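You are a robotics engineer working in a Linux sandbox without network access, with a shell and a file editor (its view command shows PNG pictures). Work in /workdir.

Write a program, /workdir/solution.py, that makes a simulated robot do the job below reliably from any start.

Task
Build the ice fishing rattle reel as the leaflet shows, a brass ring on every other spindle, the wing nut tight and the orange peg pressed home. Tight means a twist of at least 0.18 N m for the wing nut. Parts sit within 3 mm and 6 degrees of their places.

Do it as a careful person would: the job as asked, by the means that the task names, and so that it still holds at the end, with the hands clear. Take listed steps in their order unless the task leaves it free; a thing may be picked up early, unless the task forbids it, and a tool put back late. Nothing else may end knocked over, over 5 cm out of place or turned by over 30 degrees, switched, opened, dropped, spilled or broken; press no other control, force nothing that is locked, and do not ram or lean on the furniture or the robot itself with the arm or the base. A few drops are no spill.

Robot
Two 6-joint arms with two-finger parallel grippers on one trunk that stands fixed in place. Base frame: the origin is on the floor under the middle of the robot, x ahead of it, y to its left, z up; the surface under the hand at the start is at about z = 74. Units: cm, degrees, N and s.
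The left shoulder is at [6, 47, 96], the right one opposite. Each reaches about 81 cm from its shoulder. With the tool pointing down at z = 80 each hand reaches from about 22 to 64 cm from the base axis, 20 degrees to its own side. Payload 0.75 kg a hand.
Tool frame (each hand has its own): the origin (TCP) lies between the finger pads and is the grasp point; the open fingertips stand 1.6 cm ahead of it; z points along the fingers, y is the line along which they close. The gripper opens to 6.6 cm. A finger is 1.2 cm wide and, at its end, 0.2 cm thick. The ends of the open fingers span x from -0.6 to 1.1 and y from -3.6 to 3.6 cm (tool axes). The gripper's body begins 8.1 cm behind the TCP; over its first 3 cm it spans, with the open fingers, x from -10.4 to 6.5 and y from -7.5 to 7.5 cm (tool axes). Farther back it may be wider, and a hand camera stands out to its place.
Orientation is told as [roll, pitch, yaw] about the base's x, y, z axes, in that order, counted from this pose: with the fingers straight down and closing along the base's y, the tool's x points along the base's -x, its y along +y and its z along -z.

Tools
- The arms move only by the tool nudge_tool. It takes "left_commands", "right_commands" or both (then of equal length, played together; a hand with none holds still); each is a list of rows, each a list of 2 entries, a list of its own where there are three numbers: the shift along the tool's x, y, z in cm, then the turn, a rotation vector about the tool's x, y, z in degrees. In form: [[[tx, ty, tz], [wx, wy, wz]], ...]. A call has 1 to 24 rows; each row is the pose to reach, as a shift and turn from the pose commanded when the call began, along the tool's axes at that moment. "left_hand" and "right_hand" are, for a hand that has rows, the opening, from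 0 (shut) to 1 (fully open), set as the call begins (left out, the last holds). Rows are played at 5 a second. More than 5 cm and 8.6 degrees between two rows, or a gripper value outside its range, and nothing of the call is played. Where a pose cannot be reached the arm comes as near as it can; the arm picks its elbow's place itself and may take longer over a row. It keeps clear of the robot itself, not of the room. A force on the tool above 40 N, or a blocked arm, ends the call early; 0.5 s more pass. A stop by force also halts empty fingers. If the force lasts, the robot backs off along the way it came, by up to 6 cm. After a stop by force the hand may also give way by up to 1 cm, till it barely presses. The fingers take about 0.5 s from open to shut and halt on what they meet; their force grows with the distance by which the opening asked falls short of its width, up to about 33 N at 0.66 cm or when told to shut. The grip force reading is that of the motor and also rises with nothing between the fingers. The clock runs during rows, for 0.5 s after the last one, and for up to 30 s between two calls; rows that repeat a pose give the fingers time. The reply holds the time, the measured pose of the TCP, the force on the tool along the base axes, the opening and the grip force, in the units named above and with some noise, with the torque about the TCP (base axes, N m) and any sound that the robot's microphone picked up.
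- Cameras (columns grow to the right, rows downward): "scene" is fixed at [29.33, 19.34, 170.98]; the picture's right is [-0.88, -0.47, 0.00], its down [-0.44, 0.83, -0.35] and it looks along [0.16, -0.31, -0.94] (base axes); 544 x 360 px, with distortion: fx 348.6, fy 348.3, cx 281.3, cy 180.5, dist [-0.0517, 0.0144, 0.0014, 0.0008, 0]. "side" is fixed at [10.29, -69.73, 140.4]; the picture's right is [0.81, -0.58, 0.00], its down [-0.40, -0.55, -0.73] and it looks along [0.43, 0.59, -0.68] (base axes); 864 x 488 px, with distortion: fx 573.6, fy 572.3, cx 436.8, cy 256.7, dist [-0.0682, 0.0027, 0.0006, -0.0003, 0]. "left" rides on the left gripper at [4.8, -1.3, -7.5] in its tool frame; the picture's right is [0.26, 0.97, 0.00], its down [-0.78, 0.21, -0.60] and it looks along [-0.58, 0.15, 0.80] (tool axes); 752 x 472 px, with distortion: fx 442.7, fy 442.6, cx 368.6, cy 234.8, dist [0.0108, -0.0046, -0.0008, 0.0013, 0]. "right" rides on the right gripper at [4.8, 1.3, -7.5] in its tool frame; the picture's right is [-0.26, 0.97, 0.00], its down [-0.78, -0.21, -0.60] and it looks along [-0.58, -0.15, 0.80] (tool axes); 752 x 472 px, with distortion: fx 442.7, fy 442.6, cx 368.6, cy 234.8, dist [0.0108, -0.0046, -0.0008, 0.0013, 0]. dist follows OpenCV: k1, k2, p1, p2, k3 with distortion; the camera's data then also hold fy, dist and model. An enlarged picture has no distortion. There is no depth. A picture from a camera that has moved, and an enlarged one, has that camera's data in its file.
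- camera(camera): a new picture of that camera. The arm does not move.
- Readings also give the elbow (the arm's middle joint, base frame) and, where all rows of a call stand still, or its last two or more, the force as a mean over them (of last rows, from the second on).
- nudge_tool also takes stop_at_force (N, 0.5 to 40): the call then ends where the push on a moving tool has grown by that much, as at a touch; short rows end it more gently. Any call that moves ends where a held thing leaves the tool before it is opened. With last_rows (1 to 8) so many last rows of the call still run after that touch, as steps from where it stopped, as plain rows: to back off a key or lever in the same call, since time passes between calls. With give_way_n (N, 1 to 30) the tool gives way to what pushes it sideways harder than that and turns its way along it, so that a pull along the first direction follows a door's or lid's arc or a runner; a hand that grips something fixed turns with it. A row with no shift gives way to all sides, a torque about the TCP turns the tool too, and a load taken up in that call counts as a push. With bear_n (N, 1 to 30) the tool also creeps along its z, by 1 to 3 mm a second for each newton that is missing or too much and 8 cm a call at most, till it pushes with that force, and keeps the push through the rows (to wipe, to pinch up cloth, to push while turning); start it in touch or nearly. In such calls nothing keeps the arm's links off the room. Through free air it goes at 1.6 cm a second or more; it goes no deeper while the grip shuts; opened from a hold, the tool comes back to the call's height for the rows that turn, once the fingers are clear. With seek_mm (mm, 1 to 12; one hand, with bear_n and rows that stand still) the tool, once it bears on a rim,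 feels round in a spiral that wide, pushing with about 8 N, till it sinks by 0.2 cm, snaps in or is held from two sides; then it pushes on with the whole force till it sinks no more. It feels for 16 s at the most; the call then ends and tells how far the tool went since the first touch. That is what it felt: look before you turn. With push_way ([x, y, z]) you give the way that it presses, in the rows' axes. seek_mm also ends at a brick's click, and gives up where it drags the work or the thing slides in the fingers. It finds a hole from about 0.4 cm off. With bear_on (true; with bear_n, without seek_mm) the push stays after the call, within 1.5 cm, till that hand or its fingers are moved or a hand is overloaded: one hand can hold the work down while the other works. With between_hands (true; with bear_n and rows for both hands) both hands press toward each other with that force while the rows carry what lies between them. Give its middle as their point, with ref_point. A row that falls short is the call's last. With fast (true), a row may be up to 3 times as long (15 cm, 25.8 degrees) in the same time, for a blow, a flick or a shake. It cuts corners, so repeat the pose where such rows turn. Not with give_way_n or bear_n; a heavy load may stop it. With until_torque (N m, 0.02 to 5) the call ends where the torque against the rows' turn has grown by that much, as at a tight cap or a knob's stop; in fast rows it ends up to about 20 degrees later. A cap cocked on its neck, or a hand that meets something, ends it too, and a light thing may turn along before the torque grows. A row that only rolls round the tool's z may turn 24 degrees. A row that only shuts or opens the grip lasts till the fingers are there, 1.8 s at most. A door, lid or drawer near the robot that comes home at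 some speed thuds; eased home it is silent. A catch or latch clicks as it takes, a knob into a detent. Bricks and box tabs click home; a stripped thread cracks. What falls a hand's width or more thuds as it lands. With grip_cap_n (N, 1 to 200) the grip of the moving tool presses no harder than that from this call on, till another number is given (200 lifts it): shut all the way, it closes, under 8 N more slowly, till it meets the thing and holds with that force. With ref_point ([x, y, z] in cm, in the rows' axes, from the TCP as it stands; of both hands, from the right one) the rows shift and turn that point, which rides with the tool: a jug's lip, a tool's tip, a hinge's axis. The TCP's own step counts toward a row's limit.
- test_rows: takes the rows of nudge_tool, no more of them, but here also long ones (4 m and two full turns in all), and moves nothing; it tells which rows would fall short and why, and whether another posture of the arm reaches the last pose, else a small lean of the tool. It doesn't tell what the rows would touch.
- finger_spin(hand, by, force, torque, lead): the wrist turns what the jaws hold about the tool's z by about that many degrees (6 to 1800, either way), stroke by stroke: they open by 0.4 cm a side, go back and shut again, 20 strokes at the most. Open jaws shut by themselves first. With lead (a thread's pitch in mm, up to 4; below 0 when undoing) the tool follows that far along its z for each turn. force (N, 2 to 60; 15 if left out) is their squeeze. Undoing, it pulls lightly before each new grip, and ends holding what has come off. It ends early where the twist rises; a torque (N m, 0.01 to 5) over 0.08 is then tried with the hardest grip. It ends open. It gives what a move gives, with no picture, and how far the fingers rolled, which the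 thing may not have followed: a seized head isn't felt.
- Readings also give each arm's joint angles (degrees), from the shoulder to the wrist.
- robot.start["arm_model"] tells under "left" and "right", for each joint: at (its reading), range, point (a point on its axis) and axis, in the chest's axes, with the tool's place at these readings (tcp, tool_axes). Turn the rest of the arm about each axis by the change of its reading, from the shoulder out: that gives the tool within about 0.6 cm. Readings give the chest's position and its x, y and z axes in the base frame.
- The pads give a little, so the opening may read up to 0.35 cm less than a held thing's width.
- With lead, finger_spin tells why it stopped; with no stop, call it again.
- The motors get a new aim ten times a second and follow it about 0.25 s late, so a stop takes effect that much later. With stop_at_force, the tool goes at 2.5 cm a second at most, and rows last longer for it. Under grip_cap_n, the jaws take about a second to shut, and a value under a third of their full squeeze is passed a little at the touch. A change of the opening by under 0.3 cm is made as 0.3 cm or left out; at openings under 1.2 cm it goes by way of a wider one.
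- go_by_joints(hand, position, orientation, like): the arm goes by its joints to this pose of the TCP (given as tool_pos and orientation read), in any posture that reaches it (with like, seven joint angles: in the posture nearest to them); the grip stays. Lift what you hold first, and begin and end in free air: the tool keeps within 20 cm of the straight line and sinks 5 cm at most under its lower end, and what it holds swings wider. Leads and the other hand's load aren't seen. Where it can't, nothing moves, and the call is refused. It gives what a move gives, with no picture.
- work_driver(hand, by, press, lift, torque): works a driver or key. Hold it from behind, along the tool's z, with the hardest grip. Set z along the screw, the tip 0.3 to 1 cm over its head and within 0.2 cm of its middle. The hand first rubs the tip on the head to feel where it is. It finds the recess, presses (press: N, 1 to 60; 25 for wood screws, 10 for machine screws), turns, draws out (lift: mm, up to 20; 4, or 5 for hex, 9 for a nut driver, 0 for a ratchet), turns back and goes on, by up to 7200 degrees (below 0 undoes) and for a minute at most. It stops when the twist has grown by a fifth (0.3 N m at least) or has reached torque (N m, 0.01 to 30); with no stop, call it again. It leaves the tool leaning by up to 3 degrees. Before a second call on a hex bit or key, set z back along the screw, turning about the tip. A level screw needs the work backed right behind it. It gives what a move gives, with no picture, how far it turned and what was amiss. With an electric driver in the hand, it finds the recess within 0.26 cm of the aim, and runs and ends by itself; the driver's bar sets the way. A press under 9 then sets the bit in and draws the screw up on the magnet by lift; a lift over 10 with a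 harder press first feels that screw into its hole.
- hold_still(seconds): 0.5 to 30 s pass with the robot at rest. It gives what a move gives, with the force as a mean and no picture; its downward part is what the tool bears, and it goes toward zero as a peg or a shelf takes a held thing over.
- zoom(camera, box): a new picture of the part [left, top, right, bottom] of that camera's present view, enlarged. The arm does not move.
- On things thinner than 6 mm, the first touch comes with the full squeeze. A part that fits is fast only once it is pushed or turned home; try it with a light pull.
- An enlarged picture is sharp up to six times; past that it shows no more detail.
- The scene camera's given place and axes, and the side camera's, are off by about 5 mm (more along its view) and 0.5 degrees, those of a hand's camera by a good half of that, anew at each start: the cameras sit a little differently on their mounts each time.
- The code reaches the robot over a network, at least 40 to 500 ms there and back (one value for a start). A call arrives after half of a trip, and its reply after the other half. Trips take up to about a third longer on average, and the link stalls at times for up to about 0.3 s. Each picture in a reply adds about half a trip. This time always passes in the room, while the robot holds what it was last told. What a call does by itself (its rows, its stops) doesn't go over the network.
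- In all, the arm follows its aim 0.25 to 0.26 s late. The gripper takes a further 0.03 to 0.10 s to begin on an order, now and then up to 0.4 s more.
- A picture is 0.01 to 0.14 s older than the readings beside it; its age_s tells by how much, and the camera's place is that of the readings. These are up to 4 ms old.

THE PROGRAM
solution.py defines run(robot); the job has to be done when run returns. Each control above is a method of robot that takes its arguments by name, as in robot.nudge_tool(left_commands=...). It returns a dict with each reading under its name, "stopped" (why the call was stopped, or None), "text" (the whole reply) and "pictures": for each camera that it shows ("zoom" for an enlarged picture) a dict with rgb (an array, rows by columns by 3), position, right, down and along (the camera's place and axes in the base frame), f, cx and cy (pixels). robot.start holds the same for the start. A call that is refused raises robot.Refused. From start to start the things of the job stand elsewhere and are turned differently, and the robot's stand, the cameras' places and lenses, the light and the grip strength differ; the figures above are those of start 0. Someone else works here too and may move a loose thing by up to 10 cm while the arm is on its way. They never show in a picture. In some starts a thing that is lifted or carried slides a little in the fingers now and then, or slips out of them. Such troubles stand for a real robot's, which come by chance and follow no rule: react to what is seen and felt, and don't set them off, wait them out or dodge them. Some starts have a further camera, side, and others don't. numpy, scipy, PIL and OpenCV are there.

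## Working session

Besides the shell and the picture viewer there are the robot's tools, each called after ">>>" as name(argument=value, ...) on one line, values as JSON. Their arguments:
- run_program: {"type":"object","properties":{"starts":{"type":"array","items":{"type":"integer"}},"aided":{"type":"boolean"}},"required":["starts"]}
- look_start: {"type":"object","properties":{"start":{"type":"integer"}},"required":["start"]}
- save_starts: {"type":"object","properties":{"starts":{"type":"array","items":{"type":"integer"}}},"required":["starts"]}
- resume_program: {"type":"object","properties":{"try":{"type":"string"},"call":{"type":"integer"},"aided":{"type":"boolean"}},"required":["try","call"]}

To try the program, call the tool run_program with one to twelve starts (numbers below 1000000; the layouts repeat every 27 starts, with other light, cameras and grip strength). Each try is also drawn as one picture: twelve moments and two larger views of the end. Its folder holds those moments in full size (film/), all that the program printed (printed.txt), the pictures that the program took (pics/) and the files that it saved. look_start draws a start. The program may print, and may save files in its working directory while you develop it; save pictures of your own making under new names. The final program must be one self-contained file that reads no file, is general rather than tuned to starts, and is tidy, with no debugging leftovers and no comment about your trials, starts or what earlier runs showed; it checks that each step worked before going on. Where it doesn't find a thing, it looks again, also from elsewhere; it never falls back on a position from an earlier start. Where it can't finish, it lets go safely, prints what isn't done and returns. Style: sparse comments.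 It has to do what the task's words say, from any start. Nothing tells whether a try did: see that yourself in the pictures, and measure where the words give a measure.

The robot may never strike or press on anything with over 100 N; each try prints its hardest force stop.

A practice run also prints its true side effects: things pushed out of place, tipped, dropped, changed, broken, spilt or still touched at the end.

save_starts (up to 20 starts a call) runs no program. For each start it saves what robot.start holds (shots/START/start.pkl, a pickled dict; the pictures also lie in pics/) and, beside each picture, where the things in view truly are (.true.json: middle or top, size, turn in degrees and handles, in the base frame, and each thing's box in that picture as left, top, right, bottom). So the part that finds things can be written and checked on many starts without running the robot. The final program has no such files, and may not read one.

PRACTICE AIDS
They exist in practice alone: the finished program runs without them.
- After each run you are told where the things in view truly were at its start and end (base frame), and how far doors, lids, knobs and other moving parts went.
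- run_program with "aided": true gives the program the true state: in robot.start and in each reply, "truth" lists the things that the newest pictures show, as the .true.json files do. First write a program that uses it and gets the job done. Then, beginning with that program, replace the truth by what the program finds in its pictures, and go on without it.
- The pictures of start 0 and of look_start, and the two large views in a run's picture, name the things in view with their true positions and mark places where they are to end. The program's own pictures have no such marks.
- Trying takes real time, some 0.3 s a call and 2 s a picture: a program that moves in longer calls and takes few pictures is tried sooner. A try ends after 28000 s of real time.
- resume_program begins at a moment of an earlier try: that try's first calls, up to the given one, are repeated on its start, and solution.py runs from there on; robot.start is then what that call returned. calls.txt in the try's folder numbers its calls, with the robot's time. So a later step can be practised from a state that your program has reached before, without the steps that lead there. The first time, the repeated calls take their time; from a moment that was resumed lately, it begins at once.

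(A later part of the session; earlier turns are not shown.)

```bash
cd /workdir; cat > tw.sh <<'E'
#!/bin/bash
for f in "$@"; do echo "-- $f"; grep "^    turn\|tight?\|looking" $f/log.txt | awk '/^    turn/{printf "%s:%s/%s ",$2,$4,$7} /tight\?|looking/{print "=>",$0}'; done
E
chmod +x tw.sh; ./tw.sh runs/069_start355; cat v/sim_27.txt v/sim_34.txt v/sim_289.txt | grep -A4 "^5 \|^6 \|^11 \|^12 \|^24 \|^25 \|^26 " | cut -c1-200
```

```text
-- runs/069_start355
4:0.34/0.13 9:0.29/0.16 14:0.29/0.24 18:0.21/0.22 24:0.05/0.18 28:0.04/0.26 31:0.04/0.23 36:0.03/0.28 39:0.03/0.35 42:0.03/0.3 =>   tight? twist 0.30 cage 1 nut -147 force 11
4:0.42/0.12 9:0.39/0.32 11:0.37/0.33 14:0.37/0.33 17:0.36/0.35 20:0.35/0.39 22:0.35/0.42 =>   tight? twist 0.39 cage 2 nut -162 force 11
5 SITE [31.45  7.  ] -43 from [45.56 13.31] -43 cost 4.3 tried 1
SHIFT wing nut (33,2) r tilt 10 w 3.9+1.4 hc 0.0 drop 0 cost 0.3 to [ 45.45 -28.  ] standing
     [47. 60.] winR0* reeL1* spaL2 disL1 sleL0 spiR1 spiR1 spiR0 spiR1 spiR0 spiR1 rinR2 rinR1 rinR5 disL0 wasR3 colR3 winR1 pegR2 t 80
6 SITE [38.07  8.34] -94 from [38.07  8.34] -94 cost 1.8 tried 1
SHIFT peg (50,-37) r tilt 74 w 1.6+1.4 hc 0.2 drop 0 cost 0.6 to [ 48.45 -38.  ] lying
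     [50. 64.] spaR1 disL1 sleL0 spiR3 spiR2 spiR1 spiR1 spiR0 spiR0 rinL1 rinR2 rinR1 disL0 wasR4 colR4 winL2 pegR1* pegR1 t 92
7 SITE [36.  5.] -66 from [44.85 17.  ] -66 cost 2.7 tried 1
SHIFT spacer (22,8) r tilt 35 w 2.2+1.4 hc 0.2 drop 0 cost 1.9 to [ 47. -34.] standing
--
11 SITE [40.09 10.  ] -105 from [42.91 29.54] -90 cost 9.9 tried 50
SHIFT ring (38,-3) r tilt 10 w 2.3+1.4 hc 0.0 drop 0 cost 0.3 to [ 44.09 -24.  ] standing
no disc is to be seen; looking again
no disc is to be seen; looking again
no disc is to be seen; looking again
--
12 SITE [29. -3.] 15 from [35.91 -6.13] 90 cost 5.2 tried 80
     [55. 50.] reeR1* spaR2 disL1 sleL0 spiR0 spiR0 spiR0 spiR0 spiR0 spiR0 rinR2 rinR1 rinR1 disL0 wasR5 colR6 winR0 pegR1 t 100
19 SITE [37.64  5.  ] -102 from [52.43 -0.11] -177 cost 3.9 tried 10
SHIFT sleeve (23,5) l tilt 20 w 2.6+1.4 hc 0.0 drop 0 cost 1.1 to [47.64 38.  ] standing
     [53. 61.] sleL1* reeL2* spaR2 disL1 sleL0 spiR2 spiR1 spiR1 spiR0 spiR0 spiR0 rinL2 rinR1 rinR3 disL0 wasL3 colL5 winL1 pegR5 t 166
--
24 SITE [34.64  8.  ] 120 from [53.65  6.9 ] 180 cost 5.8 tried 2
SHIFT peg (34,15) l tilt 74 w 1.6+1.4 hc 0.2 drop 0 cost 0.7 to [38.64 28.  ] lying
SHIFT ring (25,4) r tilt -20 w 2.3+1.4 hc 0.7 drop 0 cost 1.2 to [ 46.64 -34.  ] standing
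     [48. 62.] pegL1* rinR1* reeL2* spaL2 disL1 sleL0 spiR2 spiR2 spiR0 spiR0 spiR0 spiR0 rinR2 rinR1 rinR4 disL0 wasR3 colR3 winR0 pegL1 t 158
25 SITE [37.18 -5.  ] -31 from [39.98 -5.98] 89 cost 5.1 tried 27
SHIFT sleeve (25,-5) l tilt 20 w 2.6+1.4 hc 0.0 drop 0 cost 0.7 to [46.18 18.  ] standing
     [61. 52.] sleL1* reeR1* spaR1 disL1 sleL0 spiR0 spiR0 spiR0 spiR0 spiR0 spiR0 rinR3 rinR1 rinR1 disL0 wasR4 colR4 winL3b pegR3 t 60
```

```bash
cd /workdir; cat final.py; python final.py v/final.py; sed -n 1,300p v/final.py
```

```text
"""Builds the tidy file: src without the TRACE lines."""
import ast,glob,re,sys
text=''.join(open(f).read().rstrip('\n')+'\n\n\n' for f in sorted(glob.glob('/workdir/src/[0-9]*.py')))
lines=[l for l in text.split('\n') if not l.lstrip().startswith('TRACE(')]
text=re.sub(r'\n{4,}','\n\n\n','\n'.join(lines)).rstrip('\n')+'\n'
ast.parse(text)
assert 'TRACE' not in text and 'LOG' not in text
open(sys.argv[1] if len(sys.argv)>1 else '/workdir/solution.py','w').write(text)
print(text.count('\n'),'lines; longest',max(map(len,text.split('\n'))))
2441 lines; longest 135
"""Builds the rattle reel with both arms, guided by fitting the parts' shapes to the cameras' pictures.

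Lengths are in cm and angles in radians; a pose is a 4 x 4 matrix.
"""
import bisect
import collections
import contextlib
import copy
import functools
import itertools

import cv2
import numpy as np
from scipy.spatial import ConvexHull, cKDTree

DEG = np.pi / 180
UP = np.array([0., 0., 1.])
TABLE = 74.0


class Trouble(Exception):
    """A step did not work out; the suspect is a thing that may not be where it was thought to be."""

    def __init__(self, message, suspect=None):
        super().__init__(message)
        self.suspect = suspect


# ---------------------------------------------------------------- geometry

def expm(v):
    return cv2.Rodrigues(np.asarray(v, float))[0]


def logm(R):
    v = np.array([R[2, 1] - R[1, 2], R[0, 2] - R[2, 0], R[1, 0] - R[0, 1]]) / 2
    s = np.linalg.norm(v)
    angle = np.arctan2(s, (np.trace(R) - 1) / 2)
    return v * angle / max(s, 1e-12) if angle < 3 else cv2.Rodrigues(np.array(R))[0].ravel()


def ry(a):
    c, s = np.cos(a), np.sin(a)
    return np.array([[c, 0, s], [0, 1, 0], [-s, 0, c]])


def rz(a):
    c, s = np.cos(a), np.sin(a)
    return np.array([[c, -s, 0], [s, c, 0], [0, 0, 1]])


def pose(p=(0, 0, 0), R=None):
    T = np.eye(4)
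    T[:3, 3] = p
    if R is not None:
        T[:3, :3] = R
    return T


def inv(T):
    return pose(-T[:3, :3].T @ T[:3, 3], T[:3, :3].T)


def apply(T, P):
    return np.asarray(P, float) @ T[:3, :3].T + T[:3, 3]


def bump(T, x):
    return T @ pose(x[:3], expm(x[3:6]))


def offset(A, B):
    """The x for which bump(A, x) is B."""
    D = inv(A) @ B
    return np.r_[D[:3, 3], logm(D[:3, :3])]


def shifted(T, d):
    return pose(T[:3, 3] + d, T[:3, :3])


def unit(v):
    return v / (np.linalg.norm(v, axis=-1, keepdims=True) + 1e-12)


def turn_onto(a, b):
    w = np.cross(unit(a), unit(b))
    return expm(unit(w) * np.arctan2(np.linalg.norm(w), unit(a) @ unit(b)))


def wrap(a, period=2 * np.pi):
    return (a + period / 2) % period - period / 2


def bearing(v):
    return np.arctan2(v[1], v[0])


def heading(a):
    return np.array([np.cos(a), np.sin(a), 0.])


def lean(T):
    return np.arccos(np.clip(T[2, 2], -1, 1))


def yaw_of(T):
    return bearing((turn_onto(T[:3, 2], UP) @ T[:3, :3])[:, 0])


def upright(x, y, z, yaw=0.):
    return pose((x, y, z), rz(yaw))


def spaced(a, b, step):
    return np.linspace(a, b, int(np.ceil(np.linalg.norm(np.subtract(b, a)) / step)) + 1)


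def facing(azimuth, tilt):
    """Tool axes: fingers down, then tipped forward by tilt toward the azimuth."""
    return rz(azimuth) @ ry(np.pi - tilt)


# ---------------------------------------------------------------- shapes

class Lathe:
    """A turned solid about z: outer and inner profile as (radius, height), and six holes on a circle."""

    def __init__(self, outer, inner=None, holes=None):
        self.outer = np.array(outer, float)
        self.inner = None if inner is None else np.array(inner, float)
        self.holes = None if holes is None else np.array(holes, float)
        self.radius, self.low, self.high = self.outer[:, 0].max(), self.outer[0, 1], self.outer[-1, 1]
        self.reversible = np.allclose(self.outer[::-1] * [1, -1] + [0, self.high], self.outer, atol=.01)
        self.flips = [np.eye(4)] + [pose(self.high * UP, np.diag([1, -1, -1]))] * self.reversible
        circles = [(0, 0, r, z) for r, z in list(outer) + list(inner or [])]
        circles += [(x, y, r, z) for x, y, _ in HOLES for r, z in holes or []]
        P, D = [], []
        for x, y, r, z in circles:
            a = np.linspace(0, 2 * np.pi, int(18 + 26 * r), endpoint=False)
            P.append(np.c_[x + r * np.cos(a), y + r * np.sin(a), z + 0 * a])
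            D.append(np.c_[-np.sin(a), np.cos(a), 0 * a])
        self.creases = np.vstack(P), np.vstack(D)
        profile = np.vstack([spaced(a, b, .6)[1:] for a, b in zip(self.outer[:-1], self.outer[1:])] + [outer[0]])
        self.skin = np.array([r * heading(a) + z * UP for r, z in profile for a in spaced(0, 2 * np.pi, .55 / r)[1:]])

    def inside(self, P, e=.012):
        z, r = P[..., 2], np.hypot(P[..., 0], P[..., 1])
        rs, zs = self.outer.T
        m = (z > self.low + e) & (z < self.high - e)
        m &= r < np.minimum(np.interp(z + e, zs, rs), np.interp(z - e, zs, rs)) - e
        if self.inner is not None:
            m &= r > np.interp(z, self.inner[:, 1], self.inner[:, 0]) + e
        if self.holes is not None:
            a = wrap(np.arctan2(P[..., 1], P[..., 0]), np.pi / 3)
            m &= np.hypot(r * np.cos(a) - CAGE, r * np.sin(a)) > np.interp(z, self.holes[:, 1], self.holes[:, 0]) + e
        return m

    def hides(self, P, eye):
        d = eye - P + 1e-9
        a, b = (d[:, :2] ** 2).sum(1), (P[:, :2] * d[:, :2]).sum(1)
        root = np.sqrt(np.maximum(b * b - a * ((P[:, :2] ** 2).sum(1) - self.radius ** 2), 0))
        u, v = (self.low - P[:, 2]) / d[:, 2], (self.high - P[:, 2]) / d[:, 2]
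        t0 = np.maximum(np.maximum((-b - root) / a, np.minimum(u, v)), 0)
        t1 = np.minimum(np.minimum((-b + root) / a, np.maximum(u, v)), 1)
        hit = t1 > t0
        if hit.any():
            t = t0[hit, None] + (t1 - t0)[hit, None] * RAY_STEPS
            hit[hit] = self.inside(P[hit, None] + d[hit, None] * t[..., None]).any(1)
        return hit

    def edges(self, eye):
        P, D = [self.creases[0]], [self.creases[1]]
        for (r0, z0), (r1, z1) in zip(self.outer[:-1], self.outer[1:]):
            c = (r0 + (r1 - r0) * (eye[2] - z0) / (z1 - z0)) / (np.hypot(eye[0], eye[1]) + 1e-9)
            if z1 - z0 < .19 or abs(c) >= 1:
                continue
            t = np.linspace(.1, .9, int(2 + 6 * (z1 - z0)))[:, None]
            for side in (1, -1):
                h = heading(bearing(eye) + side * np.arccos(c))
                a, b = r0 * h + z0 * UP, r1 * h + z1 * UP
                P.append(a + t * (b - a))
                D.append(0 * t + unit(b - a))
        return np.vstack(P), np.vstack(D)


class Block:
    """The convex hull of some corners."""

    def __init__(self, corners, density=3., slack=.012):
        self.corners, self.slack = np.array(corners, float), slack
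        hull = ConvexHull(self.corners)
        self.planes = np.unique(hull.equations.round(6), axis=0)
        P, D, N = [], [], []
        for i, (face, others) in enumerate(zip(hull.simplices, hull.neighbors)):
            for k, j in enumerate(others):
                normals = hull.equations[[i, j], :3]
                if j > i and normals[0] @ normals[1] < .9995:
                    a, b = self.corners[np.delete(face, k)]
                    n = int(np.ceil(np.linalg.norm(b - a) * density))
                    P += [a + (b - a) * (m + .5) / n for m in range(n)]
                    D += [unit(b - a)] * n
                    N += [normals] * n
        self.points, self.ways, self.normals = np.array(P), np.array(D), np.array(N)
        self.sharp = (self.normals[:, 0] * self.normals[:, 1]).sum(1) < .8
        low, high = self.corners.min(0), self.corners.max(0)
        top = np.array(list(itertools.product(spaced(low[0], high[0], .8), spaced(low[1], high[1], .8), high[2:])))
        self.skin = np.vstack([self.points[::max(1, int(density / 1.5))], top[self.distance(top) < .01]])

    def distance(self, P):
        return (P @ self.planes[:, :3].T + self.planes[:, 3]).max(-1)

    def hides(self, P, eye):
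        depth = P @ self.planes[:, :3].T + self.planes[:, 3] + self.slack
        rate = (eye - P) @ self.planes[:, :3].T + 1e-12
        t = -depth / rate
        return np.where(rate < 0, t, 0).max(1).clip(0) < np.where(rate > 0, t, 1).min(1).clip(max=1)

    def edges(self, eye):
        front = np.einsum('ijk,ik->ij', self.normals, eye - self.points) > 0
        use = (front[:, 0] != front[:, 1]) | (self.sharp & front[:, 0])
        return self.points[use], self.ways[use]


class Pit:
    """The mouth of a blind hole: it shows an edge and hides nothing."""
    skin = np.zeros((0, 3))

    def __init__(self, circles):
        self.creases = Lathe(circles).creases

    def hides(self, P, eye):
        return np.zeros(len(P), bool)

    def edges(self, eye):
        return self.creases


class Group:
    """Several shapes, each at its pose."""
    reversible, flips = False, [np.eye(4)]

    def __init__(self, *members):
        self.members = [m if isinstance(m, tuple) else (m, np.eye(4)) for m in members]

    def skin(self):
        return np.vstack([apply(T, shape.skin) for shape, T in self.members])

    def hides(self, P, eye):
        hidden = np.zeros(len(P), bool)
        for shape, T in self.members:
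            back = inv(T)
            hidden |= shape.hides(apply(back, P), apply(back, eye))
        return hidden

    def edges(self, eye):
        found = [(shape.edges(apply(inv(T), eye)), T) for shape, T in self.members]
        return np.vstack([apply(T, e[0]) for e, T in found]), np.vstack([e[1] @ T[:3, :3].T for e, T in found])


def box(xs, ys, zs):
    return Block(list(itertools.product(xs, ys, zs)))


def bore(r, h, c, way=1):
    return [(r + way * c, 0), (r, c), (r, h - c), (r + way * c, h)]


def tube(outer, inner, h, c_outer, c_inner):
    return Lathe(bore(outer, h, c_outer, -1), bore(inner, h, c_inner))


RAY_STEPS = np.r_[np.geomspace(.005, .1, 7), np.linspace(.16, .98, 13)]
CAGE = 4.4
HOLES = [CAGE * heading(k * np.pi / 3) for k in range(6)]


def section(xs, ys, z):
    return list(itertools.product(xs, ys, [z]))


FULL_OPENING = 6.6
FINGERTIP = np.array([.27, 0, 1.6])
FINGER = Block(section((-.23, .77), (0, .2), 1.6) + section((-1.92, 1.76), (.48, 2.3), -3.3), 5)
KNUCKLE = Block(section((-1.92, 1.76), (.48, 2.3), -3.3) + section((-2.7, 2.9), (.6, 2.7), -4.6)
                + section((-2.7, 2.9), (.7, 2.7), -5.8) + section((-2, 2), (.8, 2.7), -7.3))
HOUSING = [box((-2, 2.1), (-7.5, 7.5), (-9.8, -7.2)), box((2, 6.5), (-2.4, 2.4), (-9.4, -7)),
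           box((-4.2, 3.2), (-4, 4), (-23, -8.3)),
           Block([(x, y, z) for y in (-2.7, 2.7)
                  for x, z in ((-10.3, -9.1), (-11.5, -11.6), (-7.5, -13.7), (-4, -11), (-4, -13.3))])]


def jaws(width, shapes=(FINGER, KNUCKLE)):
    return [(shape, pose((0, s * width / 2, 0), np.diag([1, s, 1]))) for s in (1, -1) for shape in shapes]


def at_height(z):
    return pose((0, 0, z))
```

```bash
cd /workdir; cat src/30_vision.py src/35_filter.py src/50_bench.py
```

```text
# ---------------------------------------------------------------- pictures

class Picture:
    def __init__(self, data):
        self.rgb = np.ascontiguousarray(data['rgb'])
        self.size = np.array(self.rgb.shape[1::-1])
        self.f = np.array([data['f'], data.get('fy', data['f'])])
        self.centre = np.array([data['cx'], data['cy']])
        self.dist = data.get('dist')
        u, _, v = np.linalg.svd(np.array([data['right'], data['down'], data['along']]).T)
        self.T = pose(data['position'], u @ v)
        self.tone = cv2.GaussianBlur(20 * np.sqrt(self.rgb.astype('f4') + 8), (0, 0), .7)

    def pixel(self, P):
        """Pixels of points given in the camera's frame."""
        u = P[..., :2] / np.maximum(P[..., 2:], .1)
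        if self.dist is not None:
            k, x, y = self.dist, u[..., 0], u[..., 1]
            r = np.minimum(x * x + y * y, 2)
            g = 1 + r * (k[0] + r * (k[1] + r * k[4]))
            u = np.stack([x * g + 2 * k[2] * x * y + k[3] * (r + 2 * x * x),
                          y * g + k[2] * (r + 2 * y * y) + 2 * k[3] * x * y], -1)
        return u * self.f + self.centre

    def crop(self, middle, radius):
        part = copy.copy(self)
        low = np.clip(middle - radius, 0, self.size - 20).astype(int)
        high = np.clip(middle + radius, low + 20, self.size).astype(int)
        part.rgb, part.tone = (image[low[1]:high[1], low[0]:high[0]].copy() for image in (self.rgb, self.tone))
        part.size, part.centre = high - low, self.centre - low
        return part

    def shows(self, uv, margin=0):
        return ((uv >= margin) & (uv <= self.size - 1 - margin)).all(-1)

    def outline(self, shape, T, cover):
        """The edge points of a shape at T that are in sight, and their directions."""
        eye = inv(T)[:3, 3]
        P, D = shape.edges(eye)
        C = apply(T, P)
        use = self.shows(self.pixel(C), 4) & (C[:, 2] > 1)
        use[use] = ~shape.hides(P[use], eye)
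        use[use] = ~cover.hides(C[use], np.zeros(3))
        return P[use], D[use]

    def trace(self, T, P, D):
        uv = self.pixel(apply(T, P))
        along = unit(self.pixel(apply(T, P + .01 * D)) - uv)
        return uv, np.c_[-along[:, 1], along[:, 0]]

    def crossings(self, uv, across, reach):
        """Offset and strength of the picture's edges along each point's normal."""
        steps = np.arange(-reach - 2, reach + 3)
        line = uv[:, None] + across[:, None] * steps[:, None]
        along = np.c_[across[:, 1], -across[:, 0]][:, None]
        profile = sum(sample(self.tone, line + k * along) for k in (-3, -1.5, 0, 1.5, 3)) / 5
        slope = np.linalg.norm(profile[:, 2:] - profile[:, :-2], axis=2) / 3.5
        a, b, c = slope[:, :-2], slope[:, 1:-1], slope[:, 2:]
        peak = (b > a) & (b >= c)
        return steps[2:-2] + np.where(peak, .5 * (a - c) / np.minimum(a - 2 * b + c, -1e-6), 0), b * peak

    def floor(self):
        """The edge strength that grain alone gives."""
        grain = self.tone[2::4, 2:] - self.tone[2::4, :-2]
        return .35 + .45 * np.percentile(np.linalg.norm(grain, axis=2), 35)

    def search(self, shape, guesses, cover, reach, step=None, mute=None):
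        """Slides the outline of each guess over the picture; gives (guess, pose), the best on its edges first."""
        step = step or int(np.clip(self.f[0] / guesses[0][2, 3] / 22, 1, 5))
        small = cv2.GaussianBlur(cv2.resize(self.tone, None, fx=1 / step, fy=1 / step,
                                            interpolation=cv2.INTER_AREA), (0, 0), .8)
        gx, gy = cv2.Sobel(small, -1, 1, 0) / 8, cv2.Sobel(small, -1, 0, 1) / 8
        slopes = [np.linalg.norm(gx * np.cos(a) + gy * np.sin(a), axis=2) for a in np.arange(8) * np.pi / 8]
        slopes = [np.sqrt(np.minimum(s, 12)) for s in slopes]
        if mute is not None:
            slopes = np.array(slopes) * (1 - cv2.resize(mute.astype('f4'), small.shape[1::-1], interpolation=cv2.INTER_AREA))
        r = int(reach / step) + 1
        maps = [np.pad(slopes[k] - .6 * slopes[(k + 4) % 8], r + 2) for k in range(8)]
        found = []
        for n, T in enumerate(guesses):
            P, D = self.outline(shape, T, cover)
            if len(P) < 12:
                continue
            uv, across = self.trace(T, P[::1 + len(P) // 300], D[::1 + len(P) // 300])
            ways = np.round(np.arctan2(across[:, 1], across[:, 0]) / np.pi * 8).astype(int) % 8
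            spots = np.round((uv + .5) / step + 1.5).astype(int)
            score = sum(maps[k][v:v + 2 * r + 1, u:u + 2 * r + 1] for (u, v), k in zip(spots, ways)) / len(uv)
            for _ in range(2):
                v, u = np.unravel_index(score.argmax(), score.shape)
                ray = apply(T, P.mean(0))
                goal = ray / ray[2] + np.r_[np.array([u - r, v - r]) * step / self.f, 0]
                found.append((score[v, u], n, pose(R=turn_onto(ray, goal)) @ T))
                score[max(v - 4, 0):v + 5, max(u - 4, 0):u + 5] = -9
        return [f[1:] for f in sorted(found, key=lambda f: -f[0])]

    def fit(self, shape, T, expected, spread, cover):
        """Draws the outline onto the picture's edges, starting at T, under a prior of covariance spread.

        Gives the pose, the information that the edges hold about it, and the share of the outline that was met;
        that share is cut where only the round parts were met, and not those that tell the turn.
        """
        prior, floor = np.linalg.inv(spread), self.floor()
        coarse = np.clip(self.f[0] / T[2, 3] * .09, 3, 12)
        for n, gate in enumerate(np.r_[np.geomspace(coarse, 1.1, 7), 1, 1]):
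            if n in (0, 2, 5):
                P, D = self.outline(shape, T, cover)
                if len(P) < 12:
                    return T, np.zeros((6, 6)), 0.
            uv, across = self.trace(T, P, D)
            C = apply(T, P)
            g = across * self.f / C[:, 2:]
            g = np.c_[g, -(g * C[:, :2]).sum(1) / C[:, 2]] @ T[:3, :3]
            J = np.c_[g, np.cross(P, g)]
            where, strength = self.crossings(uv, across, int(2 * gate + 2))
            worth = np.sqrt(np.clip(strength - floor, 0, 10) / 10)
            rows, x, pull = np.arange(len(P)), np.zeros(6), offset(T, expected)
            for _ in range(4):
                weights = worth * np.exp(-.5 * ((where - (J @ x)[:, None]) / gate) ** 2)
                best = weights.argmax(1)
                w = weights[rows, best] * min(.7, 20 / len(P))
                info = J.T @ (J * w[:, None])
                x = np.linalg.solve(info + prior, J.T @ (w * where[rows, best]) + prior @ pull)
            T = bump(T, x)
        met = ((np.abs(where - (J @ x)[:, None]) < 1.2) & (strength > 1.5 * floor)).any(1)
        telling = np.abs(J[:, 5]) > .4 * self.f[0] / C[:, 2]
        TRACE('share', met.sum() / (len(P) + 8), met[telling].sum(), telling.sum())
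        return T, info, min(met.sum() / (len(P) + 8), (met[telling].sum() + 4) / (telling.sum() + 4) + .2)

    def support(self, shape, T, cover):
        """The share of the outline that lies on edges, in the direction in which it is least, and the outline's length."""
        P, D = self.outline(shape, T, cover)
        if len(P) < 12:
            return 0., 0
        uv, across = self.trace(T, P, D)
        where, strength = self.crossings(uv, across, 4)
        met = ((np.abs(where) < 1.2) & (strength > 1.5 * self.floor())).any(1)
        weights = (np.array([heading(k * np.pi / 6)[:2] for k in range(6)]) @ across.T) ** 6
        return (weights @ met / (weights.sum(1) + 2)).min(), len(P)


def sample(image, uv):
    uv = uv.astype('f4')
    return cv2.remap(image, uv[..., 0], uv[..., 1], cv2.INTER_LINEAR, borderMode=cv2.BORDER_REPLICATE)


# ---------------------------------------------------------------- where things are

def spread(across, up, tilt, turn):
    return np.array([across, across, up, tilt * DEG, tilt * DEG, turn * DEG])


class Filter:
    """A Kalman filter over the errors of all frames: arms, cameras and things."""
    NOISE = np.diag(spread(.012, .012, .05, .05) ** 2)

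    def __init__(self):
        self.x, self.P = np.zeros(0), np.zeros((0, 0))

    def add(self, count):
        self.x, self.P = np.pad(self.x, (0, count)), np.pad(self.P, (0, count))
        return np.arange(len(self.x) - count, len(self.x))

    def forget(self, slots):
        self.x[slots] = self.P[slots] = self.P[:, slots] = 0

    def loosen(self, slots, by):
        self.P[slots, slots] += np.square(by)

    def predict(self, camera, thing):
        """The thing's pose from the camera, its Jacobian and its covariance."""
        T = inv(camera.at()) @ thing.at()
        H = np.zeros((6, len(self.x)))
        for i in set(camera.chain()) ^ set(thing.chain()):
            self.x[i] += 1e-5
            H[:, i] = offset(T, inv(camera.at()) @ thing.at()) / 1e-5
            self.x[i] -= 1e-5
        return T, H, H @ self.P @ H.T + self.NOISE

    def doubt(self, frame, thing):
        """How unsure it is where the thing stands across the frame's axis."""
        return np.sqrt(np.linalg.eigvalsh(self.predict(frame, thing)[2][:2, :2])[1])

    def update(self, camera, thing, seen, info):
        before = self.x.copy()
        for _ in range(2):
            T, H, S = self.predict(camera, thing)
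            gain = self.P @ H.T @ np.linalg.inv(S)
            self.x = before + gain @ (offset(T, seen) + H @ (self.x - before))
        self.P = self.P - gain @ (S - np.linalg.inv(np.linalg.inv(S) + info)) @ gain.T


class Frame:
    """A pose on a parent frame, with an error in the filter."""

    def __init__(self, belief, parent, T, doubt):
        self.belief, self.slots = belief, belief.add(6)
        self.put(parent, T, doubt)

    def put(self, parent, T, doubt, lie=np.eye(4)):
        self.parent, self.base, self.lie = parent, T, lie
        self.belief.forget(self.slots)
        self.loosen(doubt)

    def loosen(self, doubt):
        self.belief.loosen(self.slots, doubt)

    def local(self):
        x = self.belief.x[self.slots]
        return self.base @ pose(x[:3], expm([x[3], x[4], 0]) @ rz(x[5])) @ self.lie

    def at(self):
        return self.local() if self.parent is None else self.parent.at() @ self.local()

    def chain(self):
        return list(self.slots) + ([] if self.parent is None else self.parent.chain())


class Seat:
    """A fixed pose on a frame."""

    def __init__(self, parent, T):
        self.parent, self.T = parent, T

    def local(self):
        return self.T

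    def at(self):
        return self.parent.at() @ self.T

    def place(self):
        return self.at()[:3, 3]

    def chain(self):
        return self.parent.chain()


class Thing(Frame):
    def __init__(self, belief, kind, parent=None):
        super().__init__(belief, parent, np.eye(4), np.zeros(6))
        self.kind, self.name, self.shape, self.period = kind, kind.name, kind.shape, kind.period
        self.last = self.home = None
        self.mirages = []

    def place(self):
        return self.at()[:3, 3]

    def lying(self):
        return self.lie[2, 2] < .5

    def raised(self):
        """Whether it rests on something other than the bench."""
        T = self.at() @ inv(self.lie)
        return T[2, 3] > TABLE + .9 or lean(T) > 12 * DEG

    def hide(self):
        self.put(None, np.eye(4), np.zeros(6))

    def lose(self):
        self.last = self.last if self.lost() else self.at()
        self.hide()

    def lost(self):
        return self.place()[2] < TABLE / 2

    def nearest_lie(self, T):
        """Tells a pose as a lie and, as level as it can be, the frame under it."""
        turns = [pose(R=rz(a)) for a in np.arange(0, 2 * np.pi, self.period or 3 * DEG)]
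        ways = itertools.product(self.kind.lies, self.shape.flips, turns)
        return min(((lie, T @ flip @ turn @ inv(lie)) for lie, flip, turn in ways), key=lambda way: lean(way[1]))

    def slack(self):
        """How far the thing may have moved unnoticed: on the bench, on another thing or in the fingers."""
        turn = 10 if self.period or self.lying() else 0
        if self.parent is None:
            return spread(.6, .25, 0 if self.shape is BASE else 2, turn)
        return spread(.05, .1, 1, turn) if isinstance(self.parent, Thing) else spread(.4, .4, 8, turn)

    def hosts(self):
        """The thing itself and all that it sits on."""
        return [self] + (self.parent.hosts() if isinstance(self.parent, Thing) else [])


def match(picture, camera, thing, shape, cover):
    """Looks for the shape where the filter allows the thing to be; gives a score and what the filter would take in."""
    belief, before = thing.belief, thing.belief.x
    T, H, S = belief.predict(camera, thing)
    middle = apply(T, shape.skin.mean(0))
    if middle[2] < 1:
        return 0., None
    view = turn_onto(middle, UP) @ T[:3, :3]
    *across, deep = np.sqrt(np.diag(view @ S[:3, :3] @ view.T))
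    size, distance = np.ptp(shape.skin, axis=0).max() / 2, np.linalg.norm(middle)
    spin = np.r_[0, 0, 0, thing.lie[2, :3]]
    turn_doubt = min(2.5 * np.sqrt(spin @ S @ spin), np.pi if thing.lying() else thing.period / 2)
    turns = spaced(-turn_doubt, turn_doubt, .4 / size) if turn_doubt * size > .2 else [0.]
    scale_doubt = 2 * deep / distance
    scales = spaced(1 - scale_doubt, 1 + scale_doubt, .2 / size) if scale_doubt * size > .25 else [1.]
    guesses = []
    for a in turns:
        belief.x = before + a * belief.P @ H.T @ spin / (spin @ S @ spin)
        G = inv(camera.at()) @ thing.at()
        guesses += [(belief.x, a * a / (spin @ S @ spin), shifted(G, (k - 1) * middle)) for k in scales]
    reach = (3.5 * max(across) + .15) * picture.f[0] / distance
    best = 0., None
    for k, start in picture.search(shape, [guess[2] for guess in guesses], cover, reach)[:4]:
        belief.x, odd, _ = guesses[k]
        T, _, S = belief.predict(camera, thing)
        seen, info, share = picture.fit(shape, start, T, S, cover)
        miss = offset(T, seen)
        odd += miss @ np.linalg.solve(S, miss)
        TRACE('cand', thing, picture, seen, cover, share, odd, miss)
        score = share - .005 * odd - .02 * max(odd - 16, 0)
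        if score > best[0]:
            best = score, (belief.x, seen, info)
    belief.x = before
    return best


def sight(picture, camera, thing, cover, least=.5, shape=None, result=None):
    """Tells whether the thing is where the filter allows it to be; if so, the filter takes it in."""
    score, found = result or match(picture, camera, thing, shape or thing.shape, cover)
    TRACE('sight', thing, picture, camera, cover, score > least, found, shape or thing.shape)
    if score > least:
        thing.belief.x, seen, info = found
        thing.belief.update(camera, thing, seen, info)
    return score > least
# ---------------------------------------------------------------- the bench and what is on it

class Bench:
    def __init__(self, robot):
        self.robot, self.belief = robot, Filter()
        self.arms, self.things = [], []
        self.arms += [Arm(robot, side, self.belief, self.arms) for side in ('left', 'right')]

    def add(self, name):
        self.things.append(Thing(self.belief, KINDS[name]))
        return self.things[-1]

    def cover(self, camera, but=None):
        """All that may hide a thing from a camera, in that camera's frame."""
        solids = [(t.shape, t.at()) for t in self.things if t is not but]
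        solids += [(shape, arm.at() @ T) for arm in self.arms for shape, T in jaws(arm.width)]
        solids += [(shape, arm.at()) for arm in self.arms if arm.slots[0] not in camera.chain() for shape in HOUSING]
        back = inv(camera.at())
        return Group((PLATFORM, back), *[(shape, back @ T) for shape, T in solids])

    def find_fingers(self, arm, picture):
        """The fingers in the picture tell how the camera sits on the hand."""
        tips = Thing(self.belief, Kind('fingers', Group(*jaws(arm.width, [FINGER]))), arm)
        return sight(picture, arm.camera, tips, Group(*[(s, inv(arm.camera.local()) @ T)
                                                       for s, T in jaws(arm.width, [KNUCKLE])]), .3)

    def snapshot(self, arm, things):
        """A picture of the hand's camera, enlarged as far as these things are sure to stay in it."""
        spots = []
        for thing in things:
            T, _, S = self.belief.predict(arm.camera, thing)
            P = apply(T, thing.shape.skin)
            swing = min(3 * np.sqrt(S[5, 5]), 1) * np.linalg.norm(thing.shape.skin[:, :2], axis=1, keepdims=True)
            room = (3 * np.sqrt(np.linalg.eigvalsh(S[:3, :3])[1]) + swing + .4) * arm.first.f[0] / P[:, 2:].clip(4)
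            spots += [arm.first.pixel(P) - room, arm.first.pixel(P) + room]
        size = arm.first.size
        low, high = np.vstack(spots).min(0).clip(0, size), np.vstack(spots).max(0).clip(0, size)
        half = size * max(((high - low) / size).max(), .25) / 2
        if half[0] > .42 * size[0]:
            return arm.picture()
        middle = np.clip((low + high) / 2, half, size - half)
        return arm.picture([int(v) for v in np.r_[middle - half, middle + half]])

    def see(self, arm, *things):
        return self.read(self.snapshot(arm, things), arm.camera, things)

    def shown(self, picture, camera, thing):
        """How much of a thing's outline is in sight; from 1 on it is enough to go by."""
        T = inv(camera.at()) @ thing.at()
        eye = inv(T)[:3, 3]
        full = (~thing.shape.hides(thing.shape.edges(eye)[0], eye)).sum()
        return len(picture.outline(thing.shape, T, self.cover(camera, thing))[0]) / np.clip(.2 * full, 20, 45)

    def twist(self, thing, doubt):
        """A thing may have turned under the parts that sit on it."""
        way = np.zeros(len(self.belief.x))
        way[[t.slots[5] for t in self.things if t.parent is thing]] = -doubt
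        way[thing.slots[5]] = doubt
        self.belief.P += np.outer(way, way)

    def find(self, picture, camera, thing, movable):
        """Looks for a thing where it should be and, if it fits poorly there, where these things may have taken it."""
        cover, before = self.cover(camera, thing), self.belief.P.copy()
        result = match(picture, camera, thing, thing.shape, cover)
        if result[0] < .66 and movable is not None:
            for host in movable:
                host.loosen(host.slack())
            if thing.shape is BASE:
                self.twist(thing, 15 * DEG)
            if sight(picture, camera, thing, cover, max(result[0] + .08, .55)):
                return True
            self.belief.P = before
        return sight(picture, camera, thing, cover, result=result)

    def read(self, picture, camera, things):
        """Finds these things in a picture, the one that shows most first; tells which were found."""
        found, pinned, shown = {}, [], {t: self.shown(picture, camera, t) for t in things}
        for thing in sorted(things, key=lambda t: shown[t] * len(t.shape.skin) ** .5, reverse=True):
            movable = [host for host in thing.hosts()[:1 if thing.name == 'spindle' else None] if host not in pinned]
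            found[thing] = shown[thing] > 1 and self.find(picture, camera, thing, movable if shown[thing] > 1.5 else None)
            pinned += thing.hosts() * bool(found[thing])
        return [found[t] for t in things]


def viewpoint(target, azimuth, tilt, distance, angle=23 * DEG):
    """The tool's pose at which its camera has the target at this distance, just beyond the fingertips."""
    R = facing(azimuth, tilt)
    return pose(target - R @ [4.8 - distance * np.sin(angle), 0, distance * np.cos(angle) - 7.5], R)
```

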